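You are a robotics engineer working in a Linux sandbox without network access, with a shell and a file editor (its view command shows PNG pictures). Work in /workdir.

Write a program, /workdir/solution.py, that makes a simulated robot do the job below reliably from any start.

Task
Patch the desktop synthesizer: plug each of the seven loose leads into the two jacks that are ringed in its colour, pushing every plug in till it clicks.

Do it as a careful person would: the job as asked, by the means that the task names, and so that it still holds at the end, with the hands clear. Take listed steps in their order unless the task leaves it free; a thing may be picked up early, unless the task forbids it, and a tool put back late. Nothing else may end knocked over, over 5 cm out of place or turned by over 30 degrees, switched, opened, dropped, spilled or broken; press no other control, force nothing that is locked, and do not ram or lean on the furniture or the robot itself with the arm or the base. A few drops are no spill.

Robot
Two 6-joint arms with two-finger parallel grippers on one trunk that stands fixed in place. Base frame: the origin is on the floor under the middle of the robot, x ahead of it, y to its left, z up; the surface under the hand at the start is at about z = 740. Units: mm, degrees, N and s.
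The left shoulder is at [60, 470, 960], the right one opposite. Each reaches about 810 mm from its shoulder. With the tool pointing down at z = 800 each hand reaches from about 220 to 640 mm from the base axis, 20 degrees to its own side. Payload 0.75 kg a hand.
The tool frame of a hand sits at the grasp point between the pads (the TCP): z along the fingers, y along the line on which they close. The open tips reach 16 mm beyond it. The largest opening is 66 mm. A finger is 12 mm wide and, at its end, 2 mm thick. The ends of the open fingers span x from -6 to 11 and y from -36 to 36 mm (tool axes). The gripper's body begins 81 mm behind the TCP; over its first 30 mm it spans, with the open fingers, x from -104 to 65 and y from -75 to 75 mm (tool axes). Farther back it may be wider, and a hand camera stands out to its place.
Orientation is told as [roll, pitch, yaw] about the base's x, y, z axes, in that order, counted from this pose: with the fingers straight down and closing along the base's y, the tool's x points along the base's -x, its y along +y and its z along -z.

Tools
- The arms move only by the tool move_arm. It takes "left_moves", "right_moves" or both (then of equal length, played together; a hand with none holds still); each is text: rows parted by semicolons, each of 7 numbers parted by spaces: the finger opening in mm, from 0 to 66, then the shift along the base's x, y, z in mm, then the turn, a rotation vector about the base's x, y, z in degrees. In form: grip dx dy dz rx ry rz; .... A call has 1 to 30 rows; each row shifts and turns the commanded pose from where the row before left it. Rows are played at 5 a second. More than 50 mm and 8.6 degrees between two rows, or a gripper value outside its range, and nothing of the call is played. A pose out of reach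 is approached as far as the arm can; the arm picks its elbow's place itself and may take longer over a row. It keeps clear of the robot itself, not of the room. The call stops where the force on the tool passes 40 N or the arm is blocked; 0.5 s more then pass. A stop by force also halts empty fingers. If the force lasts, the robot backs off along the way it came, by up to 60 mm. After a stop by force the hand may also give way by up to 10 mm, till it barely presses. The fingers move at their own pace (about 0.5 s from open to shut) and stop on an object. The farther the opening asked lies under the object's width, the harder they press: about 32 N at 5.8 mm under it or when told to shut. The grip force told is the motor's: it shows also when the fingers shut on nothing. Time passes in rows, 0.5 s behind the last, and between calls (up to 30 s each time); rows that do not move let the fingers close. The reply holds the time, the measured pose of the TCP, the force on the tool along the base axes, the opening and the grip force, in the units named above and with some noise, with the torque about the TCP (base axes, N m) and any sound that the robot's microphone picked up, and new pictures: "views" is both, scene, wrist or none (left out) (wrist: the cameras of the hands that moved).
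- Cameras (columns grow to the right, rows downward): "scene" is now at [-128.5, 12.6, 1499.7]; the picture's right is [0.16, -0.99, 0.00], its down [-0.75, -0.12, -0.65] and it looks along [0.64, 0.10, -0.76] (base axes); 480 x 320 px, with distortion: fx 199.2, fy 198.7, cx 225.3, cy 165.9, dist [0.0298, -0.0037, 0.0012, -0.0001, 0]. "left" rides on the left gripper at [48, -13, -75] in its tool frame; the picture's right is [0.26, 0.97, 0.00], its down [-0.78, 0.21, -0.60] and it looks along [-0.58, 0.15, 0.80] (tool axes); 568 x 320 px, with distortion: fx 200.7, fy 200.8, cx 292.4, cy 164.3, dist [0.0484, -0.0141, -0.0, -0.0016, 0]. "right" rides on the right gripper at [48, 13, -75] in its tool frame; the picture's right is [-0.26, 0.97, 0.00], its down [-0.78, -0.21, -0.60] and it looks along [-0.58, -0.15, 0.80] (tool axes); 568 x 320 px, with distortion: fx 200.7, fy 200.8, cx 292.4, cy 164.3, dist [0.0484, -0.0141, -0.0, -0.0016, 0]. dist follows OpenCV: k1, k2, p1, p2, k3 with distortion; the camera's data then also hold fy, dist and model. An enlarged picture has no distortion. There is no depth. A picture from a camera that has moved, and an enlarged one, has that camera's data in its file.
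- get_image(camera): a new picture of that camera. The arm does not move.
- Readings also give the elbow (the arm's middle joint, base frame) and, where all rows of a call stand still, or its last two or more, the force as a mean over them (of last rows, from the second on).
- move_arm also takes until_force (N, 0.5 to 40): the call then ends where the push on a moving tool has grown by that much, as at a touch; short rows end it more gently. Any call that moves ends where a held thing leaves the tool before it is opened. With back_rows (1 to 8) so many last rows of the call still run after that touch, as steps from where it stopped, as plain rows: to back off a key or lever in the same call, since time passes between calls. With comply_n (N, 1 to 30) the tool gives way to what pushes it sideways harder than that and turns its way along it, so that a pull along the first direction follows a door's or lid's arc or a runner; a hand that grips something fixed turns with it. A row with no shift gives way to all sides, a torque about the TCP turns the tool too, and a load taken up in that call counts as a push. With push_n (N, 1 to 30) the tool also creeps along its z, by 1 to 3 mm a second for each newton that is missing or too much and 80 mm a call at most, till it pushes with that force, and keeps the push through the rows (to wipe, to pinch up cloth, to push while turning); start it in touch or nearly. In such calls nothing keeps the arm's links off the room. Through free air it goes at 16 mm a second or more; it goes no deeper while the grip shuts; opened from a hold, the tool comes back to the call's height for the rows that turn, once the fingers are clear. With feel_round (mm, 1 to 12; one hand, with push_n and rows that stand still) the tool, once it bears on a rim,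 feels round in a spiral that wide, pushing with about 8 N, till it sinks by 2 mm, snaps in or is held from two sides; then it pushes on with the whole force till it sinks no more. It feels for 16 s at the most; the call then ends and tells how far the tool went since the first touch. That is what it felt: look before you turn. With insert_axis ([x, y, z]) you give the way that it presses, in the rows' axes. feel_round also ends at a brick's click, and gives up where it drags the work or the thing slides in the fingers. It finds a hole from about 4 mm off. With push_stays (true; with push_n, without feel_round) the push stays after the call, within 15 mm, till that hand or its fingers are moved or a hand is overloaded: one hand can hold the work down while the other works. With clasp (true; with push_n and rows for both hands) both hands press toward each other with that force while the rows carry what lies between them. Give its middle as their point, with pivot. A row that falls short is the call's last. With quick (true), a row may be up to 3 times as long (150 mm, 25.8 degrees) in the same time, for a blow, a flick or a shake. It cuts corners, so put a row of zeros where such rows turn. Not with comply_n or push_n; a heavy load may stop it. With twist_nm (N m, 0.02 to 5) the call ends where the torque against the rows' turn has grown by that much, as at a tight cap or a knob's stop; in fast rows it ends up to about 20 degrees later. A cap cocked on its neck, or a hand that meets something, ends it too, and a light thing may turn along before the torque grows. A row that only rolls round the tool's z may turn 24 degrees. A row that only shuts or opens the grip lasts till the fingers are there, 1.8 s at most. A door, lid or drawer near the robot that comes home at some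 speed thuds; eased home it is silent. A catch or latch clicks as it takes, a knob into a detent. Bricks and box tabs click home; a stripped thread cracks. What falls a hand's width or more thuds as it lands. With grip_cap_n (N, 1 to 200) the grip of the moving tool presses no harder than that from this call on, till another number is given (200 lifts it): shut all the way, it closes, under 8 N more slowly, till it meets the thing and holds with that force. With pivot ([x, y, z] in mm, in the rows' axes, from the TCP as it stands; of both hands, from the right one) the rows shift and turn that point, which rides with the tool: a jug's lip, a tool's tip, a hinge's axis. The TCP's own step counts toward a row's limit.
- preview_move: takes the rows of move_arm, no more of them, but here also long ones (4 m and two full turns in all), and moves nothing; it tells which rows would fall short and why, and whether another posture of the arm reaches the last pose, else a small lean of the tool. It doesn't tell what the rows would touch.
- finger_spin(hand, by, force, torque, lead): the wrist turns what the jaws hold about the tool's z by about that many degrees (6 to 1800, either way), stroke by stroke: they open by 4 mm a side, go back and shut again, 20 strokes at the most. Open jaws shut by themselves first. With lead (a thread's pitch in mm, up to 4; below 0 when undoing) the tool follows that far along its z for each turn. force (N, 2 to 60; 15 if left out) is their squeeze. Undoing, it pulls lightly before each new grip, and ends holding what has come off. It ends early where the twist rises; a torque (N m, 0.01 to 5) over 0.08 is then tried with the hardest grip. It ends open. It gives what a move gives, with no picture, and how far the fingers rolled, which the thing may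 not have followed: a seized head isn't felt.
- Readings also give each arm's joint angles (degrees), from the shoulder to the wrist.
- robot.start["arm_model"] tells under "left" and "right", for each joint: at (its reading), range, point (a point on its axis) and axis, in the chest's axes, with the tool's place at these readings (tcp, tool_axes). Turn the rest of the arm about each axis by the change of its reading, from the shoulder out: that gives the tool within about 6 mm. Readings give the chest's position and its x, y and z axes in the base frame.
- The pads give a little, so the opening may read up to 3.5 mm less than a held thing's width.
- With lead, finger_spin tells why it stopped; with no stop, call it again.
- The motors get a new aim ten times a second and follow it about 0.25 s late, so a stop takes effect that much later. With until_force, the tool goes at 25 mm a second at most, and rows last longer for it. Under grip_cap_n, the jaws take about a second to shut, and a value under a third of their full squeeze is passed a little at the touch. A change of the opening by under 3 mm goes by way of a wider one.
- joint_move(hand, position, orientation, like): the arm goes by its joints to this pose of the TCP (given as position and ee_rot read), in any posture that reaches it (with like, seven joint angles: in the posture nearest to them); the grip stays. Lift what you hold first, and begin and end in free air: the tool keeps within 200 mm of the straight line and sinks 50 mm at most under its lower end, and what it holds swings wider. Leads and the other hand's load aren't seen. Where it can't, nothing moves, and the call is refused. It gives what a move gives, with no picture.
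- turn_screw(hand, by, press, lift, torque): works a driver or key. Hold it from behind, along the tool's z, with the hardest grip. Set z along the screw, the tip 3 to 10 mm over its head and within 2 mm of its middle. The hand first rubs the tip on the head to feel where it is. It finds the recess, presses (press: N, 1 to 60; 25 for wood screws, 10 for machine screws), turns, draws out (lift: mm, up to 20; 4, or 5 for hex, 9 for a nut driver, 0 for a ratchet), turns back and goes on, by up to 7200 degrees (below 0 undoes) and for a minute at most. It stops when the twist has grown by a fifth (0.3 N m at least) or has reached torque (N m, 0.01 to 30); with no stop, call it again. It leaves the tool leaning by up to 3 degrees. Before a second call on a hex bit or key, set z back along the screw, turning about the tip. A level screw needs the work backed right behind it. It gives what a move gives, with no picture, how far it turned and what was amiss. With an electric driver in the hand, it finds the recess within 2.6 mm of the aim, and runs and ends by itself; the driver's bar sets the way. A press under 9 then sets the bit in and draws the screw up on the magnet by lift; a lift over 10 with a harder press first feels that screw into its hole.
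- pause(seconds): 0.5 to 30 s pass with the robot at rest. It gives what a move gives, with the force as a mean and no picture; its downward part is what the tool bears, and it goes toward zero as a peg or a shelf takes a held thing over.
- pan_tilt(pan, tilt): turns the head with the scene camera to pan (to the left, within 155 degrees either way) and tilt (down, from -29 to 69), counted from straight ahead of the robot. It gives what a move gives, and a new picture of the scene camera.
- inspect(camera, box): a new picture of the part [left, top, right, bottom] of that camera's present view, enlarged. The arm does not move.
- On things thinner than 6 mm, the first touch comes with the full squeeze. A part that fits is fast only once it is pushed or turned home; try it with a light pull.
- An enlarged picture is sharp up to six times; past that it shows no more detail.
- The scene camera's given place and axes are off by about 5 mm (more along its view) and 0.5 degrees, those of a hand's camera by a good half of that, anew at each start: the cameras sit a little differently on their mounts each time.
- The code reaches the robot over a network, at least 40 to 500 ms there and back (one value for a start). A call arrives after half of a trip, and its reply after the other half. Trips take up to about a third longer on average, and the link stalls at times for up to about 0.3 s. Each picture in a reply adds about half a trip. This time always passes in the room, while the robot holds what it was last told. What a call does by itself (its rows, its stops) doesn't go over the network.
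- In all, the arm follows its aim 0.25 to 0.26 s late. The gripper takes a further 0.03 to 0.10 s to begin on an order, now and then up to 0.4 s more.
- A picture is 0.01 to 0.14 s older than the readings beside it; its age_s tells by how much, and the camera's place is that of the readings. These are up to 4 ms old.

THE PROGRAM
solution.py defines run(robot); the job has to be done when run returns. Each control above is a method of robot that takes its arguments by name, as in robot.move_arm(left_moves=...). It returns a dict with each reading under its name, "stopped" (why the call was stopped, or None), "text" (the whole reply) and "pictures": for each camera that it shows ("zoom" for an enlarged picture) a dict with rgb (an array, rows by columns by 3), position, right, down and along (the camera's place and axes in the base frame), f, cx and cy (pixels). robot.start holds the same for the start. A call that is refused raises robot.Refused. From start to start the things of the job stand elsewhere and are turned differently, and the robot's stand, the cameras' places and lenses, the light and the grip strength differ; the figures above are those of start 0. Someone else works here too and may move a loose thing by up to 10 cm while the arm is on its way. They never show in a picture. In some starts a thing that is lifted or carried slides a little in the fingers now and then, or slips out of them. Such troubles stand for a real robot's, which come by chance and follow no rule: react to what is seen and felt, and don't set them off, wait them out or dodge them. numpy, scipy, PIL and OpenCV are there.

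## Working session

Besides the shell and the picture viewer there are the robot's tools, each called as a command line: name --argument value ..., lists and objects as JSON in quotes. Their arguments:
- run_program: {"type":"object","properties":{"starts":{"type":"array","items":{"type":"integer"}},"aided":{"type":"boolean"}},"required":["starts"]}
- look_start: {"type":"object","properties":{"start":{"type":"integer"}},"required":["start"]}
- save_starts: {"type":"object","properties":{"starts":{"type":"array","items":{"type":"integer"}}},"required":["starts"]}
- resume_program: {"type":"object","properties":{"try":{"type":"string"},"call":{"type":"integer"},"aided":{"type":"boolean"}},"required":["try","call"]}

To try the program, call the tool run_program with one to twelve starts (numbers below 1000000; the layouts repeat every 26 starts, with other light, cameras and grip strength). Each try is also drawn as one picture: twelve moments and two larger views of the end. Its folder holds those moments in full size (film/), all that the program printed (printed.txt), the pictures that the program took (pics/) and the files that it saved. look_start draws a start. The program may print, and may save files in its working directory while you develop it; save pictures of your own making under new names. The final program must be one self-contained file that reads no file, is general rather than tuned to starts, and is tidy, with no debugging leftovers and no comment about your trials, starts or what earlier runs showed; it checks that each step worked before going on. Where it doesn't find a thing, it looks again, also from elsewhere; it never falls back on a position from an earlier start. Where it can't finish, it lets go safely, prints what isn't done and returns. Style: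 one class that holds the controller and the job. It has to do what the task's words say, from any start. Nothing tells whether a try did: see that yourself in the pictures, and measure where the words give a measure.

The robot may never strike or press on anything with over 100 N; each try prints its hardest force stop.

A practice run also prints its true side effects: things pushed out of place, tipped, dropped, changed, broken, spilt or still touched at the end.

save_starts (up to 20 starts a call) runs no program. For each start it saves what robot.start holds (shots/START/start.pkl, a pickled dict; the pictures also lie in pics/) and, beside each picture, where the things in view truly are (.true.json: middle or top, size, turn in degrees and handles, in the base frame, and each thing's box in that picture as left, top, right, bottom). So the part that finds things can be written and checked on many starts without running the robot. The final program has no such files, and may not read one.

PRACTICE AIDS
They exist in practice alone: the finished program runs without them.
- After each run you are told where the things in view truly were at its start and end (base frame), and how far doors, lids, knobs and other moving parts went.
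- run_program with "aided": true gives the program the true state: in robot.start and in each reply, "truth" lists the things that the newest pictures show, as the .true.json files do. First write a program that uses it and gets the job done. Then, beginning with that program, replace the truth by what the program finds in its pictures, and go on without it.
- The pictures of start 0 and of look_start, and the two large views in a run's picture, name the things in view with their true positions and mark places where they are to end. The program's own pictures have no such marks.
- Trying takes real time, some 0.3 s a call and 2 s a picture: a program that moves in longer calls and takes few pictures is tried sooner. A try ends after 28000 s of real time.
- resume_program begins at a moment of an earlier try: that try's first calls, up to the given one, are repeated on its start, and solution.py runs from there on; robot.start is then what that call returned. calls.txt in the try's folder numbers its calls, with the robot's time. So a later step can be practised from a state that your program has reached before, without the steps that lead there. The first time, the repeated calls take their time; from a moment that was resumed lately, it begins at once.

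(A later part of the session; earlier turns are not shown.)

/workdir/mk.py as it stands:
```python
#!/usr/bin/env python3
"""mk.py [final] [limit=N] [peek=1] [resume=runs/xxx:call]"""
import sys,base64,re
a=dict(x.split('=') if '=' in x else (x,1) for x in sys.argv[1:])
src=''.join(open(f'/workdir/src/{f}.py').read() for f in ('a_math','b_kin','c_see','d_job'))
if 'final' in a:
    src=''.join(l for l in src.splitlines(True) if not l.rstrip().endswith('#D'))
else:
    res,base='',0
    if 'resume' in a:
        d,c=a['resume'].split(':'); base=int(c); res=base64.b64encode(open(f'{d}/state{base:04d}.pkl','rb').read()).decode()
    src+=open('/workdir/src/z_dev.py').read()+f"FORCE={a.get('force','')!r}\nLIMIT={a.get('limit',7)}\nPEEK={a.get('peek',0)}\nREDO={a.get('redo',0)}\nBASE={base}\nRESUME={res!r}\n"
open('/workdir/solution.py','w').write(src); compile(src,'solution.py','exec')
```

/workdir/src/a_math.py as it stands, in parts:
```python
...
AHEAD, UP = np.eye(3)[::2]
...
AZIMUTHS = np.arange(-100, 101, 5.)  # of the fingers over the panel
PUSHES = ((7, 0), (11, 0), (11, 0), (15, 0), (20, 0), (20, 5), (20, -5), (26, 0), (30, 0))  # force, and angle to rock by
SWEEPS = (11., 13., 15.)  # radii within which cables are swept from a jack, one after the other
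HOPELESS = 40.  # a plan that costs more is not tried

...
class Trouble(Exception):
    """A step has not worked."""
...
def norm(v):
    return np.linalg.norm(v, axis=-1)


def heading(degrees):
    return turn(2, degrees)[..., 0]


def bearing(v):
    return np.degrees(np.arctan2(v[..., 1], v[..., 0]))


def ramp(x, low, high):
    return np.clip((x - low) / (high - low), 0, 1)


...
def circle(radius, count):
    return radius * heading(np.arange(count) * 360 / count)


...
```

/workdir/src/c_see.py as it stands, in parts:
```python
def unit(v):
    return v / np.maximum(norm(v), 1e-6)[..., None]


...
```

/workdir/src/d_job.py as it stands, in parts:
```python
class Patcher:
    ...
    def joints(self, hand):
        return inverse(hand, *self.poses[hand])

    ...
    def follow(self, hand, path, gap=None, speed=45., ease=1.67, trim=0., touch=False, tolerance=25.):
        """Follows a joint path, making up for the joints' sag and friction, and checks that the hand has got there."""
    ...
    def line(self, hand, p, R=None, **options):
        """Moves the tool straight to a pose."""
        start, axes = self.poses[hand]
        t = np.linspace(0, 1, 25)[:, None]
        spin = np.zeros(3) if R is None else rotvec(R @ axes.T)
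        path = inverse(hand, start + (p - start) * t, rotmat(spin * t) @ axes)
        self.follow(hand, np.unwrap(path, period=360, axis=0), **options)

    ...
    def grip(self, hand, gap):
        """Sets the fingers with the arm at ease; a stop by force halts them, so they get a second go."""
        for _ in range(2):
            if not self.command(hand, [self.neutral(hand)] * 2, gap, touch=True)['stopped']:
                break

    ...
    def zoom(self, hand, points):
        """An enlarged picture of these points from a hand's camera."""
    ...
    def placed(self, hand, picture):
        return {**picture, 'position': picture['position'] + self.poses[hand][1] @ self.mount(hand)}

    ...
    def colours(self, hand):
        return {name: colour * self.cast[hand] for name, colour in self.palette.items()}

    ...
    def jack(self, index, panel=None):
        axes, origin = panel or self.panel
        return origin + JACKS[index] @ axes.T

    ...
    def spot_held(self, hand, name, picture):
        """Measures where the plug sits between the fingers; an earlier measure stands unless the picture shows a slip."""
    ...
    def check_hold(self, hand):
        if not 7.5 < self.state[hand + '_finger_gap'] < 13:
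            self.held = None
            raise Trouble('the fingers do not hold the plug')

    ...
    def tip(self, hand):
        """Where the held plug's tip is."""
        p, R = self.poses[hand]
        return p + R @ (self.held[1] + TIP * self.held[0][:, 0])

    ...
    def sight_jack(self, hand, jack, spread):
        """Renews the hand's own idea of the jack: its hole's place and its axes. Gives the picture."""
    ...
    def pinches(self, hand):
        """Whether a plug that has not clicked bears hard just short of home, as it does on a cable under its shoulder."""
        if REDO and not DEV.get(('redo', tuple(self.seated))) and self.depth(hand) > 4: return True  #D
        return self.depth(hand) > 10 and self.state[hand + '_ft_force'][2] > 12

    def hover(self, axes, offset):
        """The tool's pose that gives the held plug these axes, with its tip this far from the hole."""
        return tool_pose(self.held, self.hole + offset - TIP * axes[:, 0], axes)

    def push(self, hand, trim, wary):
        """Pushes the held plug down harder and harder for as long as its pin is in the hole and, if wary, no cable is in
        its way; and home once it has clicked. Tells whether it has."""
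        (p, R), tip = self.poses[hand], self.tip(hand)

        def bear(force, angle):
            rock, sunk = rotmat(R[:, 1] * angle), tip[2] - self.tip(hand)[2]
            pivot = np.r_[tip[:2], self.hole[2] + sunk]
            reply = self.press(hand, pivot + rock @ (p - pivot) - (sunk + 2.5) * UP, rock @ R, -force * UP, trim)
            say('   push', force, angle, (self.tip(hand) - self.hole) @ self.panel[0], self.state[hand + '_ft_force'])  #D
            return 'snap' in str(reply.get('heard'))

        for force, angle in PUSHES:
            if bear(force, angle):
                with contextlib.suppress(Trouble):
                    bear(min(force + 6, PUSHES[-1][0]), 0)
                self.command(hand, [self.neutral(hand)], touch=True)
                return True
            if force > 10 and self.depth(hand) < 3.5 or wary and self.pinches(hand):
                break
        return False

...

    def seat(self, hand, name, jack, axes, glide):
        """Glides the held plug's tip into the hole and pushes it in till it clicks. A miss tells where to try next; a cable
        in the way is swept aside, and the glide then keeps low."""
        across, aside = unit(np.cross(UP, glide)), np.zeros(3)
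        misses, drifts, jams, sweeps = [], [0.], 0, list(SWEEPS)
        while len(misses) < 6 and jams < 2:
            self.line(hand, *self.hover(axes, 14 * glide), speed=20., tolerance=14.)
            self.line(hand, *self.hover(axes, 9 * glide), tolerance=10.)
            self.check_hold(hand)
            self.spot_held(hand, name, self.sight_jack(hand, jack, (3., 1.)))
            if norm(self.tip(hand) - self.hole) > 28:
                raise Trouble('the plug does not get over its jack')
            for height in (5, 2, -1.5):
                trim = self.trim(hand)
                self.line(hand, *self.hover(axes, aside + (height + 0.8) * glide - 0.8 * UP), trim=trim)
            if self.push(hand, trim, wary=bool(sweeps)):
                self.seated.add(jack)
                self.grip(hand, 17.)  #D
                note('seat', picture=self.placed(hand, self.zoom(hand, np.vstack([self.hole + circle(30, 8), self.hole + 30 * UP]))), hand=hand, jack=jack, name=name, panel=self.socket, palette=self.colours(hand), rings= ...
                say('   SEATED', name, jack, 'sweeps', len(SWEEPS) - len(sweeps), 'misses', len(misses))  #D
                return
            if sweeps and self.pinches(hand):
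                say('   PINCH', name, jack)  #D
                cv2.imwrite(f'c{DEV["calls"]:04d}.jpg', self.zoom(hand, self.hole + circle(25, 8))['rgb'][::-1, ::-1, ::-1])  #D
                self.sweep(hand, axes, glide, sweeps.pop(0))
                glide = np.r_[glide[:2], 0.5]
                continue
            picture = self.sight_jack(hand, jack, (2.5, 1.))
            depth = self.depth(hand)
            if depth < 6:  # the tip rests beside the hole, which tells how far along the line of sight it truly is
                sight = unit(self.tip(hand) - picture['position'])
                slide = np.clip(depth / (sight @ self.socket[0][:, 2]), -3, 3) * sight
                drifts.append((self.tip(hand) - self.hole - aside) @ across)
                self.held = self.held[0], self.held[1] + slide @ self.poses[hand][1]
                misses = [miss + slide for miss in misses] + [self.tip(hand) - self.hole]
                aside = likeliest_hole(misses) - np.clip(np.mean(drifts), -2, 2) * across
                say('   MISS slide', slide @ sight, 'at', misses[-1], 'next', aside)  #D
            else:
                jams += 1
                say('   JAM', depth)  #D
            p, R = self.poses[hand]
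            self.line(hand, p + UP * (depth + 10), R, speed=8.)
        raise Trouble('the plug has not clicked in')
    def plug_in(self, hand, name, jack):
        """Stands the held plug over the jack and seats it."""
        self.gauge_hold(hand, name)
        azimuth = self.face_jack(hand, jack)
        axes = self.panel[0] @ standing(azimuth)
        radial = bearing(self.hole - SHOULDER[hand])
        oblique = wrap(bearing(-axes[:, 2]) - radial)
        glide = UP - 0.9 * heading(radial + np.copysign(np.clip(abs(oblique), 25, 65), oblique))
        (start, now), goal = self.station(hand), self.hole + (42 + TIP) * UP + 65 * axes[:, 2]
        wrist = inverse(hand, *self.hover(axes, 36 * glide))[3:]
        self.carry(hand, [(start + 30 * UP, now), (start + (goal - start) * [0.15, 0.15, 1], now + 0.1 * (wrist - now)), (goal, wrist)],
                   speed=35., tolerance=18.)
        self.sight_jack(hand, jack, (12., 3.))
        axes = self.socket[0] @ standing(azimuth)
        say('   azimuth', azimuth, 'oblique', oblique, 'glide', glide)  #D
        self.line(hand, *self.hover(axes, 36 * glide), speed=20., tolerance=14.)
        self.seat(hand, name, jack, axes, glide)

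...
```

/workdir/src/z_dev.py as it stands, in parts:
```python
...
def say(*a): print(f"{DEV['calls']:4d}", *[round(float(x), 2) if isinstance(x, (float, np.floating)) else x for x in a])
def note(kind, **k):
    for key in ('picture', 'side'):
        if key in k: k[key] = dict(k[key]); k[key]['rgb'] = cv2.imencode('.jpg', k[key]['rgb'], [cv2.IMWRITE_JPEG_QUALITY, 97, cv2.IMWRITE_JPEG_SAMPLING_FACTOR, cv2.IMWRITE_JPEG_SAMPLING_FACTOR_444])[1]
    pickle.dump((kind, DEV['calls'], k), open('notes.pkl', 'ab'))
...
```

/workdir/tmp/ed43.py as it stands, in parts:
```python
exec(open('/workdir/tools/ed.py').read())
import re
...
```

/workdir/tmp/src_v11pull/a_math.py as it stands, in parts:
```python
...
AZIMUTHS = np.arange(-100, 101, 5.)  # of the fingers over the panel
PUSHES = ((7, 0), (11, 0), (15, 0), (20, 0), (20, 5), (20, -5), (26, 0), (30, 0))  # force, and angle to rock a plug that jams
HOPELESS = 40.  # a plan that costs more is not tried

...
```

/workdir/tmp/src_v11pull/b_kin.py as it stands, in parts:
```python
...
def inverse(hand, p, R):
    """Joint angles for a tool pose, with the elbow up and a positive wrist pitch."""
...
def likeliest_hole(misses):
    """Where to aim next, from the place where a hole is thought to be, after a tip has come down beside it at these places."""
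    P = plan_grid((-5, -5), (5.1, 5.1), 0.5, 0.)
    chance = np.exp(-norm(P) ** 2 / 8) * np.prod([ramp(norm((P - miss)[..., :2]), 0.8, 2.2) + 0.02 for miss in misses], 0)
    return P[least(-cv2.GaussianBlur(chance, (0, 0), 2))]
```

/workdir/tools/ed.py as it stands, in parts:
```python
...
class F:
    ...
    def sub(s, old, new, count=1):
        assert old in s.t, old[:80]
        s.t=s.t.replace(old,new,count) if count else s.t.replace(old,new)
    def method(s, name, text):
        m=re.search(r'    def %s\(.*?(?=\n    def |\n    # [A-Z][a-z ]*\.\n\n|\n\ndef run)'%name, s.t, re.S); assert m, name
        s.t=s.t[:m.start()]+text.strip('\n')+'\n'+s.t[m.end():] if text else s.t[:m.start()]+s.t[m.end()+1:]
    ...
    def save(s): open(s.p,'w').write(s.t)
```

```bash
cd /workdir; cat > tmp/edit.py <<'EOF'
exec(open('/workdir/tools/ed.py').read())
A=F('a_math')
A.sub("PUSHES = ((7, 0), (11, 0), (11, 0), (15, 0), (20, 0), (20, 5), (20, -5), (26, 0), (30, 0))  # force, and angle to rock by\nSWEEPS = (11., 13., 15.)  # radii within which cables are swept from a jack, one after the other\n",
      "PUSHES = ((7, 0), (11, 0), (15, 0), (20, 0), (20, 5), (20, -5), (26, 0), (30, 0))  # force, and angle to rock a plug that jams\n")
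A.save()
D=F('d_job')
D.method('pinches','')
D.sub('''    def push(self, hand, trim, wary):
        """Pushes the held plug down harder and harder for as long as its pin is in the hole and, if wary, no cable is in
        its way; and home once it has clicked. Tells whether it has."""''','''    def look_down(self, hand, name, jack):
        """Measures from close by where the held plug's tip is over its jack."""
        self.check_hold(hand)
        self.spot_held(hand, name, self.sight_jack(hand, jack, (3., 1.)))
        if norm(self.tip(hand) - self.hole) > 28:
            raise Trouble('the plug does not get over its jack')

    def push(self, hand, trim):
        """Pushes the held plug down harder and harder for as long as its pin is in the hole, and home once it has clicked.
        Tells whether it has."""''')
D.sub(" or wary and self.pinches(hand):",":")
D.method('sweep','''
    def sweep(self, hand, name, jack, axes, glide):
        """Clears the jack of cables, which would get caught under the plug: it comes straight down, then its tip spirals
        outward just above the panel, which pushes low cables away and lets high ones slip off its shoulder."""
        for height in (42, 10):
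            self.line(hand, *self.hover(axes, height * UP), speed=20., tolerance=14.)
        self.look_down(hand, name, jack)
        t = np.linspace(0, 1, 81)[:, None]
        spiral = 2.5 * UP + 11 * ramp(t, 0, 0.5) * heading(bearing(glide) + 720 * t[:, 0])
        path = np.vstack([self.joints(hand), inverse(hand, *self.hover(axes, spiral))])
        self.follow(hand, path, speed=4., trim=self.trim(hand), tolerance=14.)
        say('   swept', spiral[-1], self.tip(hand) - self.hole, self.state[hand + '_ft_force'])  #D
''')
D.method('seat','''
    def seat(self, hand, name, jack, axes, glide):
        """Glides the held plug's tip into the hole and pushes it in till it clicks. A miss tells where to try next."""
        across, aside = unit(np.cross(UP, glide)), np.zeros(3)
        misses, drifts, jams = [], [0.], 0
        while len(misses) < 6 and jams < 2:
            self.line(hand, *self.hover(axes, 12 * glide), speed=20., tolerance=14.)
            self.line(hand, *self.hover(axes, 8 * glide), tolerance=10.)
            self.look_down(hand, name, jack)
            for height in (5, 2, -1.5):
                trim = self.trim(hand)
                self.line(hand, *self.hover(axes, aside + (height + 0.8) * glide - 0.8 * UP), trim=trim)
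            if self.push(hand, trim):
                self.seated.add(jack)
                self.grip(hand, 17.)  #D
                note('seat', picture=self.placed(hand, self.zoom(hand, np.vstack([self.hole + circle(30, 8), self.hole + 30 * UP]))), hand=hand, jack=jack, name=name, panel=self.socket, palette=self.colours(hand), rings=self.rings, pose=self.poses[hand], held=self.held, facets=self.facets)  #D
                say('   SEATED', name, jack, 'misses', len(misses))  #D
                return
            picture = self.sight_jack(hand, jack, (2.5, 1.))
            depth = self.depth(hand)
            if depth < 6:  # the tip rests beside the hole, which tells how far along the line of sight it truly is
                sight = unit(self.tip(hand) - picture['position'])
                slide = np.clip(depth / (sight @ self.socket[0][:, 2]), -3, 3) * sight
                drifts.append((self.tip(hand) - self.hole - aside) @ across)
                self.held = self.held[0], self.held[1] + slide @ self.poses[hand][1]
                misses = [miss + slide for miss in misses] + [self.tip(hand) - self.hole]
                aside = likeliest_hole(misses) - np.clip(np.mean(drifts), -2, 2) * across
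                say('   MISS slide', slide @ sight, 'at', misses[-1], 'next', aside)  #D
            else:
                jams += 1
                say('   JAM', depth)  #D
            p, R = self.poses[hand]
            self.line(hand, p + UP * (depth + 10), R, speed=8.)
        raise Trouble('the plug has not clicked in')
''')
D.sub('''        self.line(hand, *self.hover(axes, 36 * glide), speed=20., tolerance=14.)
        self.seat(''','''        self.sweep(hand, name, jack, axes, glide)
        self.seat(''')
D.sub("wrist = inverse(hand, *self.hover(axes, 36 * glide))[3:]","wrist = inverse(hand, *self.hover(axes, 42 * UP))[3:]")
D.save()
EOF
python3 tmp/edit.py; sed -n '/def depth/,/def unplug/p' src/d_job.py | head -60; grep -n "def paced" -A22 src/b_kin.py; cat tools/t_seat.py; cat tools/t_seat4.py
```

```text
    def depth(self, hand):
        return self.hole[2] - self.tip(hand)[2]

    def hover(self, axes, offset):
        """The tool's pose that gives the held plug these axes, with its tip this far from the hole."""
        return tool_pose(self.held, self.hole + offset - TIP * axes[:, 0], axes)

    def look_down(self, hand, name, jack):
        """Measures from close by where the held plug's tip is over its jack."""
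        self.check_hold(hand)
        self.spot_held(hand, name, self.sight_jack(hand, jack, (3., 1.)))
        if norm(self.tip(hand) - self.hole) > 28:
            raise Trouble('the plug does not get over its jack')

    def push(self, hand, trim):
        """Pushes the held plug down harder and harder for as long as its pin is in the hole, and home once it has clicked.
        Tells whether it has."""
        (p, R), tip = self.poses[hand], self.tip(hand)

        def bear(force, angle):
            rock, sunk = rotmat(R[:, 1] * angle), tip[2] - self.tip(hand)[2]
            pivot = np.r_[tip[:2], self.hole[2] + sunk]
            reply = self.press(hand, pivot + rock @ (p - pivot) - (sunk + 2.5) * UP, rock @ R, -force * UP, trim)
            say('   push', force, angle, (self.tip(hand) - self.hole) @ self.panel[0], self.state[hand + '_ft_force'])  #D
            return 'snap' in str(reply.get('heard'))

        for force, angle in PUSHES:
            if bear(force, angle):
                with contextlib.suppress(Trouble):
                    bear(min(force + 6, PUSHES[-1][0]), 0)
                self.command(hand, [self.neutral(hand)], touch=True)
                return True
            if force > 10 and self.depth(hand) < 3.5:
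                break
        return False

    def sweep(self, hand, name, jack, axes, glide):
        """Clears the jack of cables, which would get caught under the plug: it comes straight down, then its tip spirals
        outward just above the panel, which pushes low cables away and lets high ones slip off its shoulder."""
        for height in (42, 10):
            self.line(hand, *self.hover(axes, height * UP), speed=20., tolerance=14.)
        self.look_down(hand, name, jack)
        t = np.linspace(0, 1, 81)[:, None]
        spiral = 2.5 * UP + 11 * ramp(t, 0, 0.5) * heading(bearing(glide) + 720 * t[:, 0])
        path = np.vstack([self.joints(hand), inverse(hand, *self.hover(axes, spiral))])
        self.follow(hand, path, speed=4., trim=self.trim(hand), tolerance=14.)
        say('   swept', spiral[-1], self.tip(hand) - self.hole, self.state[hand + '_ft_force'])  #D

    def seat(self, hand, name, jack, axes, glide):
        """Glides the held plug's tip into the hole and pushes it in till it clicks. A miss tells where to try next."""
        across, aside = unit(np.cross(UP, glide)), np.zeros(3)
        misses, drifts, jams = [], [0.], 0
        while len(misses) < 6 and jams < 2:
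            self.line(hand, *self.hover(axes, 12 * glide), speed=20., tolerance=14.)
            self.line(hand, *self.hover(axes, 8 * glide), tolerance=10.)
            self.look_down(hand, name, jack)
            for height in (5, 2, -1.5):
                trim = self.trim(hand)
                self.line(hand, *self.hover(axes, aside + (height + 0.8) * glide - 0.8 * UP), trim=trim)
            if self.push(hand, trim):
150:def paced(hand, path, speed, ease):
151-    """Rows along a dense joint path, at most speed mm apart, that gather and lose speed over about ease rows."""
152-    p, R = forward(hand, path)
153-    steps = np.max([norm(np.diff(p, axis=0)) / speed, norm(rotvec(R[1:] @ np.swapaxes(R[:-1], 1, 2))) / 8,
154-                    abs(np.diff(path, axis=0)).max(1) / 11], 0)
155-    done = np.r_[0, np.cumsum(steps + 1e-9)]
156-    k = np.arange(int(np.ceil(done[-1] + 0.65 * ease)))
157-    share = np.minimum(np.minimum(k + 1, 0.5 + 0.75 * k[::-1]) / ease, 1)
158-    marks = np.cumsum(share) / share.sum() * done[-1]
159-    return np.stack([np.interp(marks, done, joint) for joint in path.T], -1)
160-
161-
162-def likeliest_hole(misses):
163-    """Where to aim next, from the place where a hole is thought to be, after a tip has come down beside it at these places."""
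164-    P = plan_grid((-5, -5), (5.1, 5.1), 0.5, 0.)
165-    chance = np.exp(-norm(P) ** 2 / 8) * np.prod([ramp(norm((P - miss)[..., :2]), 0.8, 2.2) + 0.02 for miss in misses], 0)
166-    return P[least(-cv2.GaussianBlur(chance, (0, 0), 2))]
exec(open('/workdir/tools/lib.py').read())
out=[]
for run in sys.argv[1:]:
    for kind,call,k in notes(run):
        if kind!='seat': continue
        pic=k['picture']; pivot=k['panel'][1]+JACKS[k['jack']]@k['panel'][0].T
        pose,c=locate_panel(pic,k['palette'],k['rings'],k['panel'],pivot,np.repeat((3.,1.),3))
        out.append(dict(k,run=run,call=call,fit=pose,count=c))
pickle.dump(out,open(f'/workdir/tmp/seats_{sys.argv[1]}.pkl','wb'))
exec(open('/workdir/tools/lib.py').read())
S=[s for f in sorted(glob.glob('/workdir/tmp/seats_*.pkl')) for s in pickle.load(open(f,'rb'))]
r=sorted([(-gap_share(k['picture'],k['fit'][1]+JACKS[k['jack']]@k['fit'][0].T,k['fit'][0][:,2],k['palette'][k['name']]),k['run'][-3:],k['jack']) for k in S])
print(' '.join(f'{b}:{c}={-a:.2f}' for a,b,c in r[:32]))
print({k['name']:round(float(hsv(k['palette'][k['name']])[1]),2) for k in S}, max(hsv(k['palette']['white'])[1] for k in S), min(hsv(k['palette']['purple'])[1] for k in S))
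```

```bash
cd /workdir; grep -h "MISS" runs/041_*/out.txt | awk '{print $4}' | sort -n | tr '\n' ' '; echo; grep -h -B22 "MISS" runs/041_start152/out.txt | cut -c1-170 | head -60; cat tools/t_push.py
```

```text
-3.0 -2.57 -1.28 -1.21 -1.18 -1.08 -1.06 -1.03 -0.97 -0.94 -0.88 -0.85 -0.77 -0.65 -0.58 -0.46 -0.37 -0.28 -0.15 -0.09 -0.02 -0.01 0.0 0.22 0.52 1.5 3.0 
exec(open('/workdir/tools/lib.py').read())
import re
S=[s for f in sorted(glob.glob('/workdir/tmp/seats_*.pkl')) for s in pickle.load(open(f,'rb'))]
rows=[]
for k in S:
    g=gap_share(k['picture'],k['fit'][1]+JACKS[k['jack']]@k['fit'][0].T,k['fit'][0][:,2],k['palette'][k['name']])
    L=[l for l in open(f"/workdir/runs/{k['run']}/out.txt") if l[:4].strip().isdigit() and k['call']-14<int(l[:4])<k['call'] and ('push' in l or 'snap' in l)]
    t=''
    for l in L:
        if 'snap' in l: t+=' *'; continue
        m=re.search(r'push (\S+) (\S+) \[(.*?)\] \[(.*?)\]',l); d=[float(x) for x in m[3].split()]; f=[float(x) for x in m[4].split(',')]
        t+=f" {m[1]}:{-d[2]:.1f}({f[2]:.0f})"
    rows.append((-g,k['run'][-3:],k['name'],k['jack'],t))
rows.sort()
for r in rows[:14]: print(f"{-r[0]:.2f}",*r[1:])
print()
for r in rows[14::5]: print(f"{-r[0]:.2f}",*r[1:])
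print('--- negatives without click at 11')
n=0
for r in rows[13:]:
    if '* 11' not in r[4] and '* 7' not in r[4]: print(f"{-r[0]:.2f}",*r[1:]); n+=1
print(n,len(rows)-13)
```

```bash
cd /workdir; ls tmp/seats_*; python3 tools/t_seat4.py; ./mk.py; tail -8 solution.py | cut -c1-100
```

```text
tmp/seats_041_start152.pkl
tmp/seats_041_start158.pkl
152:1=1.00 161:13=1.00 156:11=0.99 161:12=0.98 161:11=0.93 152:11=0.92 152:0=0.90 158:11=0.81 154:17=0.69 154:13=0.62 159:11=0.38 163:8=0.31 157:12=0.26 153:13=0.14 155:13=0.11 157:13=0.11 161:10=0.10 152:13=0.09 159:6=0.09 160:5=0.08 157:11=0.05 155:17=0.02 163:3=0.02 159:17=0.02 158:5=0.02 160:17=0.02 161:5=0.01 152:17=0.01 155:1=0.01 157:17=0.01 158:17=0.01 161:17=0.01
{'blue': 0.69, 'orange': 0.84, 'purple': 0.54, 'yellow': 0.82, 'white': 0.2, 'red': 0.76, 'green': 0.63} 0.2710333 0.47862476
    lines = open('out.txt').read().split('\n'); sys.stdout = DEV['out']
    print('\n'.join([l[:110] for l in lines if l and not l[:4].strip().isdigit()] + [l for l in line
FORCE=''
LIMIT=7
PEEK=0
REDO=0
BASE=0
RESUME=''
```

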